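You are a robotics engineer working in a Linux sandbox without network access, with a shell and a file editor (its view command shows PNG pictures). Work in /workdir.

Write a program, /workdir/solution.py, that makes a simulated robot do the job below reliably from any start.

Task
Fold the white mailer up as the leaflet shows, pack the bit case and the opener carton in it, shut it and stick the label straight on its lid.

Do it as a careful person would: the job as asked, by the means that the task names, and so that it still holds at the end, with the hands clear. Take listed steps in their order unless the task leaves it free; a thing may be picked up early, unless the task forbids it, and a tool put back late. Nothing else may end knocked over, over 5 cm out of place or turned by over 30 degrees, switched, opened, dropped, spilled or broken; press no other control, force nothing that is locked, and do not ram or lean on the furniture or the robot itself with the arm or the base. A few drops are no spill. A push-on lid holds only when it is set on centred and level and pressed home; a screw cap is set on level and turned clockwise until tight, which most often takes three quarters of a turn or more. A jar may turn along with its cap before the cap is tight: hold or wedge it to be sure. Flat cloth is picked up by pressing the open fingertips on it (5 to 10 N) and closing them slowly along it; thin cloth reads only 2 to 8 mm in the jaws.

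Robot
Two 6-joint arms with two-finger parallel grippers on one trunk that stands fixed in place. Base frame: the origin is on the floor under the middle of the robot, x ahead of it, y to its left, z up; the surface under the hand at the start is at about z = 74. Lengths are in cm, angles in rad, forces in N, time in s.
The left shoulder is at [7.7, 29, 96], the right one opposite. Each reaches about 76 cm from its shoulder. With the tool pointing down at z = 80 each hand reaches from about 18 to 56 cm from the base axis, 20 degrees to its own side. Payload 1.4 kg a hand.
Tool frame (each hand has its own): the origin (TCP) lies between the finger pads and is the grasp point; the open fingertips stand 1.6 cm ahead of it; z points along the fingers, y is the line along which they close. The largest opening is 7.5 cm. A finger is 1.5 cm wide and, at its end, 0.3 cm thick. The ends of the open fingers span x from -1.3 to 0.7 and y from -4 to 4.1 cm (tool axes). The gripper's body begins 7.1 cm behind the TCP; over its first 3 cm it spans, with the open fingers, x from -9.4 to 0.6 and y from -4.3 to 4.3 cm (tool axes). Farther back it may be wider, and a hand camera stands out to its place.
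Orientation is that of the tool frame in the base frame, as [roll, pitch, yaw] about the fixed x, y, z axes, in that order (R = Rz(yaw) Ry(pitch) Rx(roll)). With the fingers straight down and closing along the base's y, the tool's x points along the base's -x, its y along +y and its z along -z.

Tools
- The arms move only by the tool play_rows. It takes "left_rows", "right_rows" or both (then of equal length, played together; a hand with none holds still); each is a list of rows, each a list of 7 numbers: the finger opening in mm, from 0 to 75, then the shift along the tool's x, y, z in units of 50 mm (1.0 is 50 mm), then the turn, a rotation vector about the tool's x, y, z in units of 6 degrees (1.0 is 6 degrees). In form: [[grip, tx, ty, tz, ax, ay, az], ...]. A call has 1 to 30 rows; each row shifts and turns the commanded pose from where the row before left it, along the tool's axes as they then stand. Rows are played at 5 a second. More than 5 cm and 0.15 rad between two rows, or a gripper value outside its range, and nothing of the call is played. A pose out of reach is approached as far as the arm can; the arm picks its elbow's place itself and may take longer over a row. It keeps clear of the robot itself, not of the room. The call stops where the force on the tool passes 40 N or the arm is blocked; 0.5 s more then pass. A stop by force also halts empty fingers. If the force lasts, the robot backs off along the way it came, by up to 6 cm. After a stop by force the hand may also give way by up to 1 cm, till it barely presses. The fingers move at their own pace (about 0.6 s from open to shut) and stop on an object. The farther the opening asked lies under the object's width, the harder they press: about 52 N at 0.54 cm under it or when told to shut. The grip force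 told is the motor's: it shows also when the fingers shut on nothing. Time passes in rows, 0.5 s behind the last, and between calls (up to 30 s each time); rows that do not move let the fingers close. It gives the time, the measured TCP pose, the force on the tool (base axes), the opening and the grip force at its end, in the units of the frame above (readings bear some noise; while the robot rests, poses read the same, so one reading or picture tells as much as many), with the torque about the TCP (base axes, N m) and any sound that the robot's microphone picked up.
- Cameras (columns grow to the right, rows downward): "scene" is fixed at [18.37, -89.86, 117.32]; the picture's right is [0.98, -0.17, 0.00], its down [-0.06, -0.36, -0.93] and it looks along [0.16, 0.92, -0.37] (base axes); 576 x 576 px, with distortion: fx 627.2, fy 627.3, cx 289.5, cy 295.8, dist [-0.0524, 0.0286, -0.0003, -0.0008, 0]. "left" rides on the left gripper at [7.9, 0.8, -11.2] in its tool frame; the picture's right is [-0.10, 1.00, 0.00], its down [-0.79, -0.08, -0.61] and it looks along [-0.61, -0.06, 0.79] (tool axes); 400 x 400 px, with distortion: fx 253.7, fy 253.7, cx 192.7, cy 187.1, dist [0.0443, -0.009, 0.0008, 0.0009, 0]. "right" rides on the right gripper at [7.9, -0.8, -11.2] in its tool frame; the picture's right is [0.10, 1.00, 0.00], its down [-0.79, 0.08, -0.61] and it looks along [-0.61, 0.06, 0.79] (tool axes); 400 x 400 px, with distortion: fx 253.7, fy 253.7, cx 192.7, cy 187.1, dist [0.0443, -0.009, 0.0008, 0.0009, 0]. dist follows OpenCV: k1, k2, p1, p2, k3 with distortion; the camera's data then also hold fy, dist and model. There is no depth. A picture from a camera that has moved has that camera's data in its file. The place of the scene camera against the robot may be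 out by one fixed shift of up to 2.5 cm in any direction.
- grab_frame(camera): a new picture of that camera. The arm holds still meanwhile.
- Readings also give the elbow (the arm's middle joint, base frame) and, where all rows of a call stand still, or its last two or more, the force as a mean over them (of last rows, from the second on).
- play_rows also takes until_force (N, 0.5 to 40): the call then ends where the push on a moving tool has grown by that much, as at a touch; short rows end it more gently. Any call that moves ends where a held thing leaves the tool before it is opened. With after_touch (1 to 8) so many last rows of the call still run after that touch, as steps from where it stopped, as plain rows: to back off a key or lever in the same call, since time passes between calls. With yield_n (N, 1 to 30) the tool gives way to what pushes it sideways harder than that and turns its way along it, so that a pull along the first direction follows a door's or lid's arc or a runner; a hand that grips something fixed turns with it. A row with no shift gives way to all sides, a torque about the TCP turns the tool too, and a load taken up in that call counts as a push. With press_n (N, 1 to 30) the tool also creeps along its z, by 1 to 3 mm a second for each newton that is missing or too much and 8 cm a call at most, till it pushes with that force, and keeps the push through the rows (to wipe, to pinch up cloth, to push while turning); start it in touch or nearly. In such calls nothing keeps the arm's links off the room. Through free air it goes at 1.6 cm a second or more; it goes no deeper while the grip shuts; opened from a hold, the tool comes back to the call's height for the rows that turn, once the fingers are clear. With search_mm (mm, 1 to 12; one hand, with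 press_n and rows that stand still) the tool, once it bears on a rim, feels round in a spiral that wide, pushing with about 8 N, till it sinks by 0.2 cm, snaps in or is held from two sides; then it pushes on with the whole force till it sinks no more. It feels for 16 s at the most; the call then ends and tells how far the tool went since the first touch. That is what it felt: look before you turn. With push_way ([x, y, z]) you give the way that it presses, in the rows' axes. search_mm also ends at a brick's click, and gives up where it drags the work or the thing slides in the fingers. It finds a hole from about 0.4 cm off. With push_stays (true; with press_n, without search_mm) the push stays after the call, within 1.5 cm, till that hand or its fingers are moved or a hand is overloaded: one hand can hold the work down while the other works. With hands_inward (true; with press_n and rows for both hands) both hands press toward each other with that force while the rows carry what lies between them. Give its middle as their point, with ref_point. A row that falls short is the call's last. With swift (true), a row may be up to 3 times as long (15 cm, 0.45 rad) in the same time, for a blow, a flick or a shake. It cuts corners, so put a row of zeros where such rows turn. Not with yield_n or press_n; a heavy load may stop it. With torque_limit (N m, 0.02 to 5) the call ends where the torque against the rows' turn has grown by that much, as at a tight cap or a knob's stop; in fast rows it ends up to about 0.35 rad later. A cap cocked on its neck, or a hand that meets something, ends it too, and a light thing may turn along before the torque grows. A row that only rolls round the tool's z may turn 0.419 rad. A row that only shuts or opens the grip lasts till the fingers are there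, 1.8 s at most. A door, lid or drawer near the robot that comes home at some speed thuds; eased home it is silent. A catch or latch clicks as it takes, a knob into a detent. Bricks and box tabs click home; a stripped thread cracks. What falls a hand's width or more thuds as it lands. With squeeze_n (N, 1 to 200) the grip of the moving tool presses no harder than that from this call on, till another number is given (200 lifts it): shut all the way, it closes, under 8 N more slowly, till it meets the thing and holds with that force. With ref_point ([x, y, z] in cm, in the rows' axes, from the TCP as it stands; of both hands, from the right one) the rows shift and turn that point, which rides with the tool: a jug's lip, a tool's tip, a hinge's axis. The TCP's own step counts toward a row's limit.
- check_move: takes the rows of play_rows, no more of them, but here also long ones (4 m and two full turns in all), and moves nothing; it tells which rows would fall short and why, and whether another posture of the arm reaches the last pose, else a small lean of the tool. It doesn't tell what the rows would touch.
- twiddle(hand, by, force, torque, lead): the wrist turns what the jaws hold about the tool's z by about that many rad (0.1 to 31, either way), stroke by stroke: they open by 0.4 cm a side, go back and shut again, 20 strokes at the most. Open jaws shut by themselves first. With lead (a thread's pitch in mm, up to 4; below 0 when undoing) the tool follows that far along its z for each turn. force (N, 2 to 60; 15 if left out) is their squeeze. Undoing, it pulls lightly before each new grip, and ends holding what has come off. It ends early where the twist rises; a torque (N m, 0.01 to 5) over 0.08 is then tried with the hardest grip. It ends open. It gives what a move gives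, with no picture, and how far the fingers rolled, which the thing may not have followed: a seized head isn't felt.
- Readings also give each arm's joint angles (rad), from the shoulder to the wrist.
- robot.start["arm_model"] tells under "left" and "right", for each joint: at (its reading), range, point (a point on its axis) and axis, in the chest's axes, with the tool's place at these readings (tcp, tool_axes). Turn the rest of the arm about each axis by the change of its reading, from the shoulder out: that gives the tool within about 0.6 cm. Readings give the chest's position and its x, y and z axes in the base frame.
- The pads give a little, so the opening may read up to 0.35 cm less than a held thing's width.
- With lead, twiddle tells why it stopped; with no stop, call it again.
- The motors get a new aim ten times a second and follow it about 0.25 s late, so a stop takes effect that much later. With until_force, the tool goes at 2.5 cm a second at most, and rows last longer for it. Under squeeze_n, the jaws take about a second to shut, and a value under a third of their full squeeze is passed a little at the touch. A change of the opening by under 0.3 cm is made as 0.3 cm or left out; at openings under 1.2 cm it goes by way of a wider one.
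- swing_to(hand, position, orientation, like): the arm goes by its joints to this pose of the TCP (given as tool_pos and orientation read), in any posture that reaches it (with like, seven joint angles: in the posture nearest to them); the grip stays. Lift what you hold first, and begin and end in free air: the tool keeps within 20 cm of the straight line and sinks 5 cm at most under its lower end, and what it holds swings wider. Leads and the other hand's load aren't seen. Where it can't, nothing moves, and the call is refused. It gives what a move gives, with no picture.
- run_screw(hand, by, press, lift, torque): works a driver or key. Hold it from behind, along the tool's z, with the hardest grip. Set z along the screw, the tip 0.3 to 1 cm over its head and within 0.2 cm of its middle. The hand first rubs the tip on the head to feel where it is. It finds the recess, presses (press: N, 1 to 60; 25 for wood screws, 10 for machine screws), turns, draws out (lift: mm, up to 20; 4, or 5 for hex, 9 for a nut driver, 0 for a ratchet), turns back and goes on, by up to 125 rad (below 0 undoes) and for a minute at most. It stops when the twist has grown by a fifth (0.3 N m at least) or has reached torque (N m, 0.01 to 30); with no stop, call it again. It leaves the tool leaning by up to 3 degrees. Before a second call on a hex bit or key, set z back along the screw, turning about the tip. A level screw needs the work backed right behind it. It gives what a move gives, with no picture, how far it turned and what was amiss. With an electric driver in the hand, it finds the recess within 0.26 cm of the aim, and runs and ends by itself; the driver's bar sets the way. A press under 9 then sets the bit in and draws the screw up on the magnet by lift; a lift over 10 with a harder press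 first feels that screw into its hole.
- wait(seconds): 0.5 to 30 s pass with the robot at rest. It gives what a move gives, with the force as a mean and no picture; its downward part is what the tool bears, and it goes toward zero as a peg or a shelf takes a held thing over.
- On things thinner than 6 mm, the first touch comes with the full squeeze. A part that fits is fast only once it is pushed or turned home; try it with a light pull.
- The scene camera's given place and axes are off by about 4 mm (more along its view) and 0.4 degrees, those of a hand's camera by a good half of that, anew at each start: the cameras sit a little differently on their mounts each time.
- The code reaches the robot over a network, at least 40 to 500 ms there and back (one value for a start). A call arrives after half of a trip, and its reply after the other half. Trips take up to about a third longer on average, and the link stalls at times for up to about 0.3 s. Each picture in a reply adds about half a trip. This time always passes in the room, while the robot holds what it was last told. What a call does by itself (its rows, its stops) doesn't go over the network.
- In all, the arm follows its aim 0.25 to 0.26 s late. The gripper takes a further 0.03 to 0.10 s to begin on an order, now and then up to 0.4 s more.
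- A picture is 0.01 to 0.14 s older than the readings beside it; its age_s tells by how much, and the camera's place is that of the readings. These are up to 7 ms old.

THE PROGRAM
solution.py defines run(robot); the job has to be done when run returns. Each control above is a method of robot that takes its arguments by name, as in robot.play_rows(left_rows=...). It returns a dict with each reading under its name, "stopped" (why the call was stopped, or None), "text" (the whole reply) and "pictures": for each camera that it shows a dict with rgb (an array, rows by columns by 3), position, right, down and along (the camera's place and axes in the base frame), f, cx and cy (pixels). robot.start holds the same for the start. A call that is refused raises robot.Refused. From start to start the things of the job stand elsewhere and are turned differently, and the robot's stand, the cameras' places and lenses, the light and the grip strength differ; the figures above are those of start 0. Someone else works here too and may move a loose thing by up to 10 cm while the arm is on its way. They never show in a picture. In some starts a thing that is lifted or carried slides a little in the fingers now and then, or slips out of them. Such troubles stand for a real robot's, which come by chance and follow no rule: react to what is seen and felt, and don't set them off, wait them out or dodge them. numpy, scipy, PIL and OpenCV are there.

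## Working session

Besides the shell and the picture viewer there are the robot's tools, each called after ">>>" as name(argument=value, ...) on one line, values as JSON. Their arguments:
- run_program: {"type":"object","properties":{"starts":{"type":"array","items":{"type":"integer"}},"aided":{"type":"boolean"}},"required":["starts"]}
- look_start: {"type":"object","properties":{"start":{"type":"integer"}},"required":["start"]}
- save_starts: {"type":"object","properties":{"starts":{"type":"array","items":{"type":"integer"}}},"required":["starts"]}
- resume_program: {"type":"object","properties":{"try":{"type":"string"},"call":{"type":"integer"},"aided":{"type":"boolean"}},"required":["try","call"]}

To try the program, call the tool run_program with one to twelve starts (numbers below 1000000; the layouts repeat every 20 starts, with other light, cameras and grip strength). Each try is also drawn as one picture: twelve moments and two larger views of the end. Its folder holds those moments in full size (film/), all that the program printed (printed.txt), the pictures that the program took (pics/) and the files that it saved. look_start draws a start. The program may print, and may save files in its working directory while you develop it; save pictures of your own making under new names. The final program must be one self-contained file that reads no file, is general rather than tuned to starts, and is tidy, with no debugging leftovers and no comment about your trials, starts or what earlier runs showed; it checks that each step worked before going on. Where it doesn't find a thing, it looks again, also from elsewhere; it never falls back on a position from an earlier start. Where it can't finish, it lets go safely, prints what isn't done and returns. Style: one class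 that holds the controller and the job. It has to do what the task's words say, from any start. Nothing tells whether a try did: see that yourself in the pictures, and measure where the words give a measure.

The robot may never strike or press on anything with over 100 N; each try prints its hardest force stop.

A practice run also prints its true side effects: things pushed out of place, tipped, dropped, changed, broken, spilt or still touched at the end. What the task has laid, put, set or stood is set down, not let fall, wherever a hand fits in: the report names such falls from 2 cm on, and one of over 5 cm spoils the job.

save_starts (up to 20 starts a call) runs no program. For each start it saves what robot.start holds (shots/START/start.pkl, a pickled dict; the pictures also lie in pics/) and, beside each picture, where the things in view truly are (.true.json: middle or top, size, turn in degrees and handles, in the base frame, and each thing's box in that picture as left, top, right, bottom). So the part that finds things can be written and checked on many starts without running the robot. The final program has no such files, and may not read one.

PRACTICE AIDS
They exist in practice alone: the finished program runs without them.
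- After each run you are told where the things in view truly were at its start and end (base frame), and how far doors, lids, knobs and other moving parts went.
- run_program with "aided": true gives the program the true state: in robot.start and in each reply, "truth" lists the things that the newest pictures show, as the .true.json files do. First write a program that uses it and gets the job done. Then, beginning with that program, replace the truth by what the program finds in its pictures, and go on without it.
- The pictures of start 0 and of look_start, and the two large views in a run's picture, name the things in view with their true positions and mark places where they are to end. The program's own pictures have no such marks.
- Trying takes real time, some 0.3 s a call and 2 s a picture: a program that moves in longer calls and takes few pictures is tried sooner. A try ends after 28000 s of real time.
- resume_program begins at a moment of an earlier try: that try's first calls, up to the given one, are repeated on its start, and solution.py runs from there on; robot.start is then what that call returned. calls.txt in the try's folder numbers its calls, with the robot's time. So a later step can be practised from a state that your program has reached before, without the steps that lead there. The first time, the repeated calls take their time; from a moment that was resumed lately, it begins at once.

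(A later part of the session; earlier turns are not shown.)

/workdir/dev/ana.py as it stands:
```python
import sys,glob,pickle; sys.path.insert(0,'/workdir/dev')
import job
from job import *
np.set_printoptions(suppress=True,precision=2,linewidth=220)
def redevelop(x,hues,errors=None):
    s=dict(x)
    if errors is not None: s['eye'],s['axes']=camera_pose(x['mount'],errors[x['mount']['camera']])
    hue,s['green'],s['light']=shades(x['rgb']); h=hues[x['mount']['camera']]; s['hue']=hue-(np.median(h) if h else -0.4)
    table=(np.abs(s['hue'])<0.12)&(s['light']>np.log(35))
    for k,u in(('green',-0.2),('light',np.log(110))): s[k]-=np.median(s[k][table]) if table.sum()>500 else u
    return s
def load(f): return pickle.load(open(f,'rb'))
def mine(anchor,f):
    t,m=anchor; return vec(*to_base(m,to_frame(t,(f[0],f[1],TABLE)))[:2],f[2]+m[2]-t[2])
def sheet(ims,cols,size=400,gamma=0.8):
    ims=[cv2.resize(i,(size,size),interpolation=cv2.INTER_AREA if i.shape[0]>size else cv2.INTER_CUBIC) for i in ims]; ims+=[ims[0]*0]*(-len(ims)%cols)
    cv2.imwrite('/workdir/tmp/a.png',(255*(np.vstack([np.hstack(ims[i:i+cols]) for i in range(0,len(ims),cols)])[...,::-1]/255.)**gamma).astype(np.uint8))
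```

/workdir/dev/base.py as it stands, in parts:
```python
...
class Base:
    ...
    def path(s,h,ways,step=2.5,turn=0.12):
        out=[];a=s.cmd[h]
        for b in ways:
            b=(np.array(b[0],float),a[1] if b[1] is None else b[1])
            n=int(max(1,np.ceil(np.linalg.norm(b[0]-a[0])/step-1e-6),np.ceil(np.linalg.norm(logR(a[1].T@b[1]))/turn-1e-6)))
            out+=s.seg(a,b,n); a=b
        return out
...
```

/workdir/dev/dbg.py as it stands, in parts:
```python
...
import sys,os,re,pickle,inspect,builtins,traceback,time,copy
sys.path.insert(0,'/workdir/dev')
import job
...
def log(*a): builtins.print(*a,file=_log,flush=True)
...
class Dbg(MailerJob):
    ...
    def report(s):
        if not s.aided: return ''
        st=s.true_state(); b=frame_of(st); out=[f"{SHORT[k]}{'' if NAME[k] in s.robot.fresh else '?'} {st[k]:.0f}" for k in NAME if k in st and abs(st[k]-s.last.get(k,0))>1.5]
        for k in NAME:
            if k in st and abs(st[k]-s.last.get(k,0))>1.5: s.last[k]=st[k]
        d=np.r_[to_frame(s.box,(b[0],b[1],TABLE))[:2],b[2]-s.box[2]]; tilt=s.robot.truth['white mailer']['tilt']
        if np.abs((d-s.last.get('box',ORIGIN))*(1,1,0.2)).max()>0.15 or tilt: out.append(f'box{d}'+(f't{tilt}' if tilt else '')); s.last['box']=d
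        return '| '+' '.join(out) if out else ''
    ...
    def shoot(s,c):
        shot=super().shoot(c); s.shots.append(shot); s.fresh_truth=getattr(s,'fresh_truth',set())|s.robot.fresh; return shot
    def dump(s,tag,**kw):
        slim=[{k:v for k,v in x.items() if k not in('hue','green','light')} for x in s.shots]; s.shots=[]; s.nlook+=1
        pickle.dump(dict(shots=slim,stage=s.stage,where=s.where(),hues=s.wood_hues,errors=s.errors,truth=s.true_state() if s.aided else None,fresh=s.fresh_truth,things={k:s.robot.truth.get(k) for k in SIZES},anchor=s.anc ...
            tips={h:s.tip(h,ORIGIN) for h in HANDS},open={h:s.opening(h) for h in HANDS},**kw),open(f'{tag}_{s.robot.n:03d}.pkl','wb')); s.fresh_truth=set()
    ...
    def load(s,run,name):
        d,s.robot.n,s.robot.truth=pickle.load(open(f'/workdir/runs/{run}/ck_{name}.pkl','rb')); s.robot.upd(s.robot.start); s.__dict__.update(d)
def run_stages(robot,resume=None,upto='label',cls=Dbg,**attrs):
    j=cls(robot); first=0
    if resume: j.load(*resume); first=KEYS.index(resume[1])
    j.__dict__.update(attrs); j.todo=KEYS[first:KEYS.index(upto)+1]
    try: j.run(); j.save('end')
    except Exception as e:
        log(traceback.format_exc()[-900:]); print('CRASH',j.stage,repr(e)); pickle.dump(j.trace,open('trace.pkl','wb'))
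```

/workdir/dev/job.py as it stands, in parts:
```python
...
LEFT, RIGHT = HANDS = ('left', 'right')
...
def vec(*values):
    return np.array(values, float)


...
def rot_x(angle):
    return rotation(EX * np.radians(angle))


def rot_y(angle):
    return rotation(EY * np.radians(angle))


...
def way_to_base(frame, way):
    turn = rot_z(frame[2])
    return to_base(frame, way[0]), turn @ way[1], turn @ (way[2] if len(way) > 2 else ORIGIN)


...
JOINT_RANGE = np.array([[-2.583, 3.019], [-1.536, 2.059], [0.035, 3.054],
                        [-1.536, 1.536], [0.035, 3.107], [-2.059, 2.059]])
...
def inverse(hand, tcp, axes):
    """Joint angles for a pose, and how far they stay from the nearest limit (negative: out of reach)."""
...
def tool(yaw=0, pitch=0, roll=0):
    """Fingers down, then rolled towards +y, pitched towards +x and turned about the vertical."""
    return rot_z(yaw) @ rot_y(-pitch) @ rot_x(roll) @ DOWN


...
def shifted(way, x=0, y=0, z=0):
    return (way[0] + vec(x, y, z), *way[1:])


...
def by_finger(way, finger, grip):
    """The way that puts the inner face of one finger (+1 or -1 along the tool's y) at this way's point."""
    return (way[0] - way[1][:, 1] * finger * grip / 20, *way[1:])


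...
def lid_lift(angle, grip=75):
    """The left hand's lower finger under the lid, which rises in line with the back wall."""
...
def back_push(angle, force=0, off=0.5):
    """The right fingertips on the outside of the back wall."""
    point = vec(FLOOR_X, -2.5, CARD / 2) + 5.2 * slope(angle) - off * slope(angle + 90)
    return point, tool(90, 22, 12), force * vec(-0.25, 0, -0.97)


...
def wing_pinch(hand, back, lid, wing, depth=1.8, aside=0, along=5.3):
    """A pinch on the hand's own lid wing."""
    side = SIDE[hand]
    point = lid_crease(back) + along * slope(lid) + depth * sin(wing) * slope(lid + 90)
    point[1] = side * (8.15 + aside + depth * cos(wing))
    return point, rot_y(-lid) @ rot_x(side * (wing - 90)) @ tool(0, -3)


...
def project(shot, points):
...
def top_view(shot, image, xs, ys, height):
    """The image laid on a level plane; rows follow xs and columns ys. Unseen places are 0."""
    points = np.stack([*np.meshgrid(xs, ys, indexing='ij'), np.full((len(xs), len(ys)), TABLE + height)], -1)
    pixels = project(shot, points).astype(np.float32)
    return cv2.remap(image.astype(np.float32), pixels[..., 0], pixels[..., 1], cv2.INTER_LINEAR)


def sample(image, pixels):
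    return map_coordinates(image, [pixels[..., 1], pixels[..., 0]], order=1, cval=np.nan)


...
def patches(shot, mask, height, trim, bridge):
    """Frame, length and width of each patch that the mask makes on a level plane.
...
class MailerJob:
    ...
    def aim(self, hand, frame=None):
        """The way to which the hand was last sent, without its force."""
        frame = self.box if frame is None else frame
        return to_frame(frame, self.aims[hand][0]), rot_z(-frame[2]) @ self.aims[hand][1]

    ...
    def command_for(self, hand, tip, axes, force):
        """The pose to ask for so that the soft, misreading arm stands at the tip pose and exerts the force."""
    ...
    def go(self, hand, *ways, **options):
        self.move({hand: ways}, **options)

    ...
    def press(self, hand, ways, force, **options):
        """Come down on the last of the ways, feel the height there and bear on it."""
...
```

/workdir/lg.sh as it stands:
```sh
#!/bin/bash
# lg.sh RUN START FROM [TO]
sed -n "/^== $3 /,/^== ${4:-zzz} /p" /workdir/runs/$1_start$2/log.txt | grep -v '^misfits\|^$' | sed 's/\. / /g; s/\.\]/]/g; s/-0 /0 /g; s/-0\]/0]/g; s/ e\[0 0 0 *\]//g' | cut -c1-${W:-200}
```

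View /workdir/tmp/a.png

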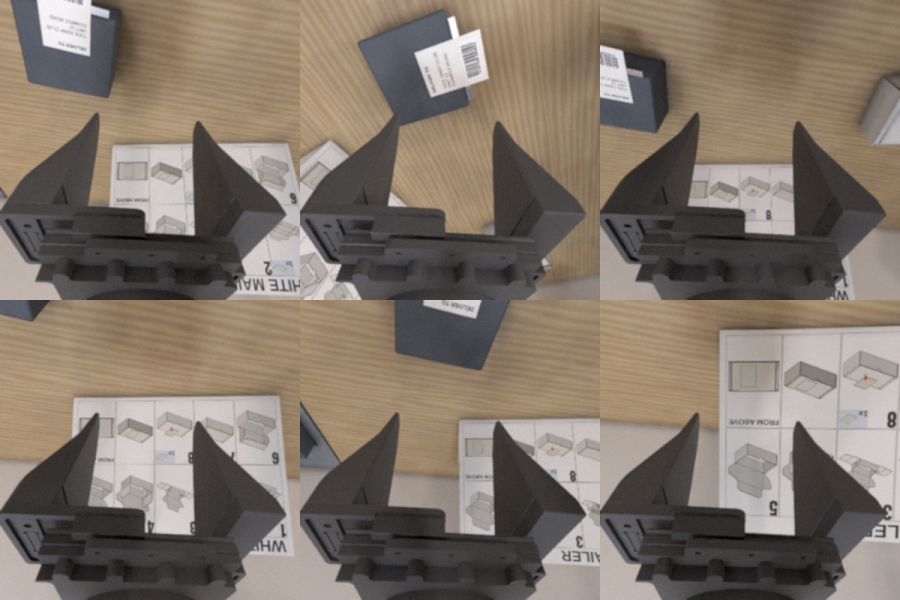

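```bash
cd /workdir/dev; cat > t2.py <<'EOF'
from ana import *
fs=sorted(glob.glob('../runs/104_start8/find_*.pkl')); d=load(fs[-4])
S=[redevelop(x,d['hues']) for x in d['shots']]
for s in (S[1],S[7]):
    P=patches(s,(s['hue']>0.2)&(s['light']>0),7.5,13,1)
    for f,sz in P: print(f,sz,(top_view(s,np.abs(s['light']+2)<1.5,*(f[:2,None]+np.arange(-7,8)),7.5)>0.5).mean())
    for p in ((36,-44),(44,-45),(42,-49)):
        u=project(s,vec(*p,81.5)); print(p,sample(s['hue'],u[None]),sample(s['light'],u[None]))
EOF
python t2.py; cat > ../solution.py <<'EOF'
import sys; sys.path.insert(0,'/workdir/dev')
from dbg import *
class J(Dbg):
    def raise_lid(self):
        def under(x, y, z):
            return by_finger((vec(x, y, z), tool(22, 0, -68)), 1, 75)
        self.go(LEFT, (vec(17, 15, 8), self.aim(LEFT)[1]), under(15.5, 16, 5), under(15.5, 15, 1.5), grip=75, free=True)
        hold = vec(-3, -5.5, 0.65), tool(78, 41)
        self.press(RIGHT, [shifted(hold, z=5.5), hold], 22, grip=50)
        self.go(LEFT, under(15.5, 15, 0.3), under(17, 10.3, 0.3), step=0.7)
        self.shoot(LEFT)
        for angle in (3,6,9,12,18,24,30):
            self.go(LEFT, lid_lift(angle), step=2); self.shoot(LEFT); log(self.report())
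        self.dump('x'); raise ValueError
def run(robot): run_stages(robot,resume=('104_start5','back'),cls=J)
EOF
```

```text
[ 36.42 -44.5   -7.13] [8.3  6.71] 0.16444444444444445
[ 34.48  11.26 -84.81] [3.8  1.88] 0.5022222222222222
[41.38 32.56 66.8 ] [4.54 3.86] 0.07555555555555556
[ 56.51 -25.79  52.13] [3.71 3.57] 0.6044444444444445
[ 65.25 -38.68  19.57] [16.04  5.43] 0.3244444444444444
(36, -44) [0.44] [0.64]
(44, -45) [0.64] [-0.59]
(42, -49) [0.63] [-0.4]
[ 21.85  30.05 -90.  ] [4.6 2.8] 0.0
[ 36.46 -44.39  -7.13] [8.3  6.71] 0.17333333333333334
[40.24 33.65 51.34] [4.11 2.72] 0.06222222222222222
[ 65.18 -38.26  21.23] [16.43  5.18] 0.3288888888888889
(36, -44) [0.42] [0.59]
(44, -45) [0.6] [-0.61]
(42, -49) [0.67] [-0.42]
```

>>> resume_program(try="104_start5", call=86, aided=true)

```text
start 5: the program ran to its end; ended at 140 s after 33 calls; force stops 0; side effects: swap box is still touched; swap box front is still touched; swap box left dust is still touched; picture: runs/105_start5/film.png
truly, at the start (base frame, cm): white mailer middle [28.5, -4.8, 74.1], turned -89.0 degrees; bit case middle [30.5, 33.0, 74.9], turned 9.0 degrees; white mailer inside top [28.9, -4.8, 74.3], turned -89.0 degrees; opener carton middle [42.2, 26.2, 74.9], turned 65.0 degrees; label middle [39.0, -30.0, 81.5], turned -103.0 degrees; white mailer right outer wall middle [28.7, -17.3, 74.1], turned to -0.0 degrees (shut 90.0, open 0.0); white mailer right back ear middle [37.1, -16.0, 74.1], turned to 0.0 degrees (shut 90.0, open 0.0); white mailer right wall top middle [28.8, -20.8, 74.1], turned to 0.0 degrees (shut 90.0, open 0.0); white mailer back wall middle [37.1, -4.6, 74.1], turned to -0.0 degrees (shut 90.0, open 0.0); white mailer right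 front ear middle [20.3, -16.3, 74.1], turned to -0.0 degrees (shut 90.0, open 0.0); white mailer right inner wall middle [28.8, -24.2, 74.1], turned to 0.0 degrees (shut 90.0, open 0.0); white mailer front wall middle [20.0, -4.9, 74.1], turned to 0.0 degrees (shut 90.0, open 0.0); white mailer right lid wing middle [45.6, -15.0, 74.1], turned to 0.0 degrees (shut 90.0, open 0.0); white mailer left inner wall middle [28.2, 14.6, 74.1], turned to 0.0 degrees (shut 90.0, open 0.0); white mailer left wall top middle [28.3, 11.2, 74.1], turned to 0.0 degrees (shut 90.0, open 0.0); white mailer lid middle [45.5, -4.5, 74.1], turned to -0.0 degrees (shut 90.0, open 0.0)
truly, at the end (base frame, cm): white mailer middle [31.0, -0.3, 74.2], turned -94.0 degrees; bit case middle [41.3, 39.0, 74.9], turned -1.0 degrees; white mailer inside top [31.4, -0.3, 74.3], turned -94.0 degrees; opener carton middle [55.2, 35.1, 74.9], turned 0.0 degrees; label middle [39.0, -30.0, 81.5], turned -103.0 degrees; white mailer left lid wing middle [47.3, 8.4, 79.4], turned to 48.7 degrees (shut 90.0, open 0.0); white mailer right outer wall middle [30.2, -12.7, 74.2], turned to 0.0 degrees (shut 90.0, open 0.0); white mailer right front ear middle [21.9, -11.1, 74.2], turned to 0.0 degrees (shut 90.0, open 0.0); white mailer front wall middle [22.5, 0.3, 74.1], turned to 0.0 degrees (shut 90.0, open 0.0); white mailer left back ear middle [40.0, 10.5, 74.9], turned to 0.0 degrees (shut 90.0, open 0.0); white mailer right wall top middle [30.0, -16.2, 74.2], turned to 0.0 degrees (shut 90.0, open 0.0); white mailer lid middle [47.3, -1.3, 77.7], turned to 7.6 degrees (shut 90.0, open 0.0); white mailer right back ear middle [38.5, -12.2, 74.9], turned to 0.0 degrees (shut 90.0, open 0.0);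 white mailer right inner wall middle [29.7, -19.6, 74.2], turned to -0.0 degrees (shut 90.0, open 0.0); white mailer back wall middle [39.4, -0.8, 75.0], turned to 14.7 degrees (shut 90.0, open 0.0); white mailer tuck flap middle [54.7, -1.8, 80.7], turned to -0.8 degrees (shut 90.0, open 0.0)
truly, parts that move: white mailer right outer wall turns from 90 (shut) to 0 (open) degrees: -0 at the start, -0 to -0 on the way, 0 at the end; white mailer right back ear turns from 90 (shut) to 0 (open) degrees: 0 at the start, 0 to 0 on the way, 0 at the end; white mailer right wall top turns from 90 (shut) to 0 (open) degrees: 0 at the start, 0 to 0 on the way, 0 at the end; white mailer back wall turns from 90 (shut) to 0 (open) degrees: -0 at the start, -0 to 14.7 on the way, 14.7 at the end; white mailer right front ear turns from 90 (shut) to 0 (open) degrees: -0 at the start, -0 to -0 on the way, 0 at the end; white mailer right inner wall turns from 90 (shut) to 0 (open) degrees: 0 at the start, 0 to 0 on the way, -0 at the end; white mailer front wall turns from 90 (shut) to 0 (open) degrees: 0 at the start, 0 to 0 on the way, 0 at the end; white mailer right lid wing turns from 90 (shut) to 0 (open) degrees: 0 at the start, 0 to 0 on the way, 0 at the end
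CRASH back ValueError()
```

```bash
cd /workdir; ./lg.sh 105 5 back | sed -n '15,36p'; ./lg.sh 104 1 back | grep "raise_lid" | sed -n 5,9p; ./lg.sh 104 8 back | grep "raise_lid" | sed -n 5,9p; cd dev; cat > t2.py <<'EOF'
from ana import *
d=load(glob.glob('../runs/105_start5/x_*.pkl')[0]); sheet([x['rgb'][60:300,80:320] for x in d['shots'][-8:]],4,300)
EOF
python t2.py
```

```text
102 [129] raise_lid:9 R[-2.9 -5.4 0.5] e[0.1 0.1 0.2] F[-3 -4 10] o5.0 | box[0.1 0.2 0 ]
103 [131] raise_lid:9 R[-3 -5.7 0.2] e[0 -0.2 -0.2] F[-2 -3 22] o5.0 
104 [133] raise_lid:10 L[17.4 9 3.7] e[-0.1 0 -0.1] F[-2 2 2] o7.5 
106 [134] raise_lid:13 L[17.4 8.9 4 ] e[0.1 0.1 -0.2] F[2 1 -1] o7.5 | Lwing 19
108 [135] raise_lid:13 L[17 8.7 4.3] e[0.1 0.2 -0.6] F[-1 0 -3] o7.5 | Lwing 21
110 [136] raise_lid:13 L[16.8 8.6 4.6] e[0.2 0.3 -0.8] F[-1 0 -5] o7.5 | tuck -2 Lwing 26
112 [137] raise_lid:13 L[16.6 8.5 5 ] e[0.3 0.4 -1.1] F[2 2 -5] o7.5 | back 2 lid -2 Lwing 32
114 [138] raise_lid:13 L[16 8.2 6 ] e[0.6 0.5 -1.2] F[0 1 -7] o7.5 | back 6 tuck -5 Lwing 46
116 [139] raise_lid:13 L[15.3 7.8 7.3] e[0.8 0.4 -0.9] F[2 3 -4] o7.5 | back 11 lid 5 tuck -1 Lwing 44 box[ 0.3  0.1 -1.1]
118 [140] raise_lid:13 L[14.5 7.5 8.1] e[0.9 0.4 -0.9] F[1 2 -3] o7.5 | back 15 lid 8 Lwing 49 box[ 0.4  0  -2.2]
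ave(s.stage); return super().complete(name,*a)
                                                                                          ~~~~~~~~~~~~~~~~^^^^^^^^^
  File "/workdir/dev/job.py", line 1707, in complete
    return self.attempt(name, step) or any(self.attempt(name, self.let_go, review, step) for _ in range(3))
           ~~~~~~~~~~~~^^^^^^^^^^^^
  File "/workdir/dev/dbg.py", line 111, in attempt
    return super().attempt(name,*map(wrapped,actions))
           ~~~~~~~~~~~~~~~^^^^^^^^^^^^^^^^^^^^^^^^^^^^
  File "/workdir/dev/job.py", line 1694, in attempt
    action()
    ~~~~~~^^
  File "/workdir/dev/dbg.py", line 106, in f
133 [164] raise_lid:1219 R[-3.1 -5.8 0.2] e[-0.1 -0.3 -0.3] F[2 3 12] o4.99 
134 [166] raise_lid:1220 L[17.4 9 3.7] e[-0.1 0 0 ] F[-3 1 2] o7.5 | Lwing 20
135 [172] raise_lid:1221 L[1 6.4 12.2] e[0.7 -0.1 0 ] F[5 0 0] o7.5 | back 97 lid 6 Lwing 17 box[ 0.8 -0.3 -4.5]t1
136 [173] raise_lid:1223 L[2.2 6.4 12.4] e[0.6 -0.1 0.1] F[-3 2 0] o5.01 | lid 4 box[ 0.6 -0.2 -3 ]
137 [174] raise_lid:1223 L[3.4 6.4 12.5] e[0.5 -0.1 0.1] F[-3 1 0] o2.53 
122 [221] raise_lid:1219 R[-3 -5.7 0.3] e[0 -0.2 -0.3] F[1 -1 17] o4.97 
123 [224] raise_lid:1220 L[17.4 9 3.8] e[-0.1 0.1 0 ] F[-3 1 2] o7.48 
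124 [230] raise_lid:1221 L[1.3 6.5 12.3] e[0.9 0 0.1] F[5 0 0] o7.51 | back 97 lid 6 Lwing 19 box[ 0.9 -0.4 -5.4]
125 [232] raise_lid:1223 L[2.3 6.6 12.3] e[0.7 0.1 0 ] F[-2 0 1] o5.02 | lid 4 box[ 0.8 -0.2 -4 ] the right forearm leant on something, up to 5 N
126 [234] raise_lid:1223 L[3.4 6.6 12.5] e[0.6 0.1 0.1] F[-3 1 1] o2.51  the right forearm leant on something, up to 5 N
```

View /workdir/tmp/a.png

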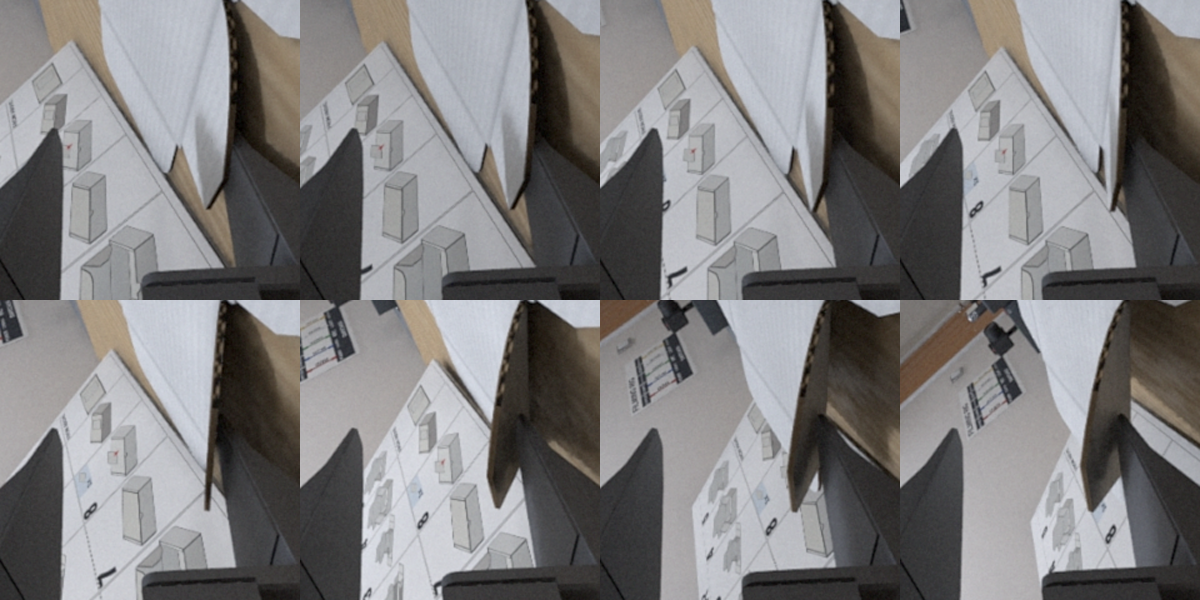

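```bash
cd /workdir; grep -H "leant\|bumped\|touched" runs/10[2-5]_start*/log.txt | sed 's/runs\///; s/\/log.txt//; s/\] \([a-z_]*:[0-9]*\).* the \(left\|right\)/] \1 \2/' | cut -c1-120; grep -h "^FLAT\|^anchor" runs/104_start*/log.txt | cut -c1-75 | tr '\n' ' '; cd dev; cat > t3.py <<'EOF'
from ana import *
j=MailerJob.__new__(MailerJob); j.errors={h:np.zeros(24) for h in HANDS}
def wp(a,w,pitch,d=2.6,along=5.6):
    p,_=wing_pinch(LEFT,a,a,w,d,0,along); return p,rot_y(-a)@rot_x(w-90)@tool(0,pitch)
def sl(h,w,b):
    p=j.command_for(h,*way_to_base(b,w)); q,m=inverse(h,*p); k=np.argmin(np.minimum(q-JOINT_RANGE[:,0],JOINT_RANGE[:,1]-q)); return np.degrees(m),k+1
boxes=[vec(x,y,a) for x in (31,34,37) for y in (-2.5,2.5) for a in (-5,5)]
print()
for w in (30,40):
  for pitch in (-20,-10,0,10,20,30):
    print(w,pitch,[ '%.0f j%d'%min(sl(LEFT,wp(a,w,pitch),b) for b in boxes) for a in (0,15,30,45,60)])
E=load('../runs/104_start2/ck_back.pkl')[0]['errors']; print(np.degrees(E[RIGHT][:6]))
for nm,e in (('nom',np.zeros(24)),('s2',E[RIGHT])):
  j.errors[RIGHT]=e; b=vec(39.7,3.5,8.7)
  print(nm,[sl(RIGHT,w,b) for w in [(vec(3,-14,14),back_push(0)[1]),(vec(3,-8,10),back_push(0)[1]),back_push(136,off=4),back_push(136),back_push(157,28)]])
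j.errors[RIGHT]=np.zeros(24)
for yaw,pitch,roll in ((90,22,12),(90,22,6),(90,22,0),(80,22,12),(70,22,12),(80,30,10),(90,32,12),(70,30,8)):
  R=tool(yaw,pitch,roll); print(yaw,pitch,roll,['%.0f j%d'%sl(RIGHT,(p,R),b) for p in (vec(3,-14,14),vec(3,-14,10),back_push(136,off=4)[0],back_push(157)[0])])
EOF
python t3.py
```

```text
103_start1:138 [188] raise_lid:1106 right forearm leant on something, up to 5 N
104_start8:125 [232] raise_lid:1223 right forearm leant on something, up to 5 N
104_start8:126 [234] raise_lid:1223 right forearm leant on something, up to 5 N
anchor (array([ 26. ,  -4.1, -25.4]), array([ 26. ,  -3.8, -25.9])) FLAT [ 26.   -3.9 -25.9]  FLAT [ 28.6   0.9 -17.6] | box[ 0.1  0.1 -0.3] FLAT [29.6  0.5 -9.8] | box[ 0.1  0.1 -0.6] FLAT [30.3  0.2 -5.7] | box[ 0.1  0.1 -0.4] FLAT [30.8  0.1 -3. ] | box[ 0.1  0.2 -0.5] anchor (array([30.8,  0. , -2.9]), array([30.8,  0.1, -3.1])) FLAT [30.8  0.1 -3. ]  anchor (array([30.3, -7.4,  4.7]), array([30.8, -7.5,  5. ])) FLAT [30.7 -7.5  5. ]  FLAT [31.5 -0.7 -0.6] | box[ 0.1 -0.   0.2] anchor (array([31.1, -0.6, -0.7]), array([31.4, -0.7, -0.6])) FLAT [31.4 -0.7 -0.5]  anchor (array([28.5, -4.8,  0.7]), array([28.7, -4.8,  1.1])) FLAT [28.7 -4.9  1. ]  FLAT [30.7 -0.3 -1.6] | box[ 0.1 -0.   0.2] anchor (array([30.6, -0.3, -1.8]), array([30.6, -0.3, -1.6])) FLAT [30.6 -0.3 -1.6]  FLAT [31.2 -0.4 -3.9] | box[-0.2  0.   0.1]t2 FLAT [31.2 -0.5 -3.9] | box[-0.2  0.1  0.1]t3 FLAT [31.2 -0.4 -3.8] | box[-0.2  0.1  0. ]t3 anchor (array([ 32.5, -19.2,  -6.9]), array([ 32.6, -19.1,  -7.1])) FLAT [ 32.5 -19.2  -7.1]  FLAT [31.2 -3.1 -5.9] | box[ 0.1  0.  -0. ] FLAT [31.  -0.8 -5.2] | box[ 0.   0.1 -0.1] FLAT [31.  -0.4 -3.5] | box[0.1 0.1 0. ] anchor (array([31. , -0.4, -3.3]), array([31. , -0.4, -3.4])) FLAT [31.  -0.4 -3.5]  
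30 -20 ['-327 j4', '-167 j4', '-27 j4', '33 j5', '33 j5']
30 -10 ['-181 j4', '-53 j4', '28 j5', '28 j5', '28 j5']
30 0 ['-52 j3', '27 j5', '26 j5', '26 j5', '22 j4']
30 10 ['28 j5', '27 j5', '27 j5', '16 j4', '-8 j4']
30 20 ['31 j5', '31 j5', '12 j4', '-10 j4', '-38 j4']
30 30 ['32 j4', '12 j4', '-10 j4', '-35 j4', '-60 j4']
40 -20 ['-298 j4', '-130 j4', '11 j4', '42 j5', '38 j3']
40 -10 ['-154 j4', '-23 j4', '38 j5', '39 j5', '27 j3']
40 0 ['-39 j3', '35 j5', '37 j5', '34 j3', '18 j3']
40 10 ['30 j5', '38 j5', '38 j5', '25 j3', '-2 j4']
40 20 ['41 j5', '41 j5', '24 j4', '-1 j4', '-34 j4']
40 30 ['46 j3', '26 j4', '2 j4', '-27 j4', '-58 j4']
[-0.52  0.16 -0.13 -3.06 -2.37  3.14]
nom [(np.float64(3.056054018300869), np.int64(4)), (np.float64(11.173232612929603), np.int64(4)), (np.float64(3.8938746242761466), np.int64(4)), (np.float64(22.63834642081763), np.int64(4)), (np.float64(26.561200179941675), np.int64(4))]
s2 [(np.float64(-3.3976295612993472), np.int64(4)), (np.float64(4.129065374531563), np.int64(4)), (np.float64(-22.35939990683078), np.int64(4)), (np.float64(15.447907840114334), np.int64(4)), (np.float64(20.708936739549447), np.int64(4))]
90 22 12 ['3 j4', '12 j4', '4 j4', '28 j4']
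90 22 6 ['15 j4', '23 j4', '24 j4', '40 j4']
90 22 0 ['26 j4', '34 j4', '37 j4', '51 j4']
80 22 12 ['10 j4', '19 j4', '17 j4', '36 j4']
70 22 12 ['17 j4', '26 j4', '27 j4', '44 j4']
80 30 10 ['19 j4', '27 j4', '34 j4', '49 j4']
90 32 12 ['5 j4', '14 j4', '19 j4', '36 j4']
70 30 8 ['31 j4', '39 j4', '47 j4', '61 j4']
```

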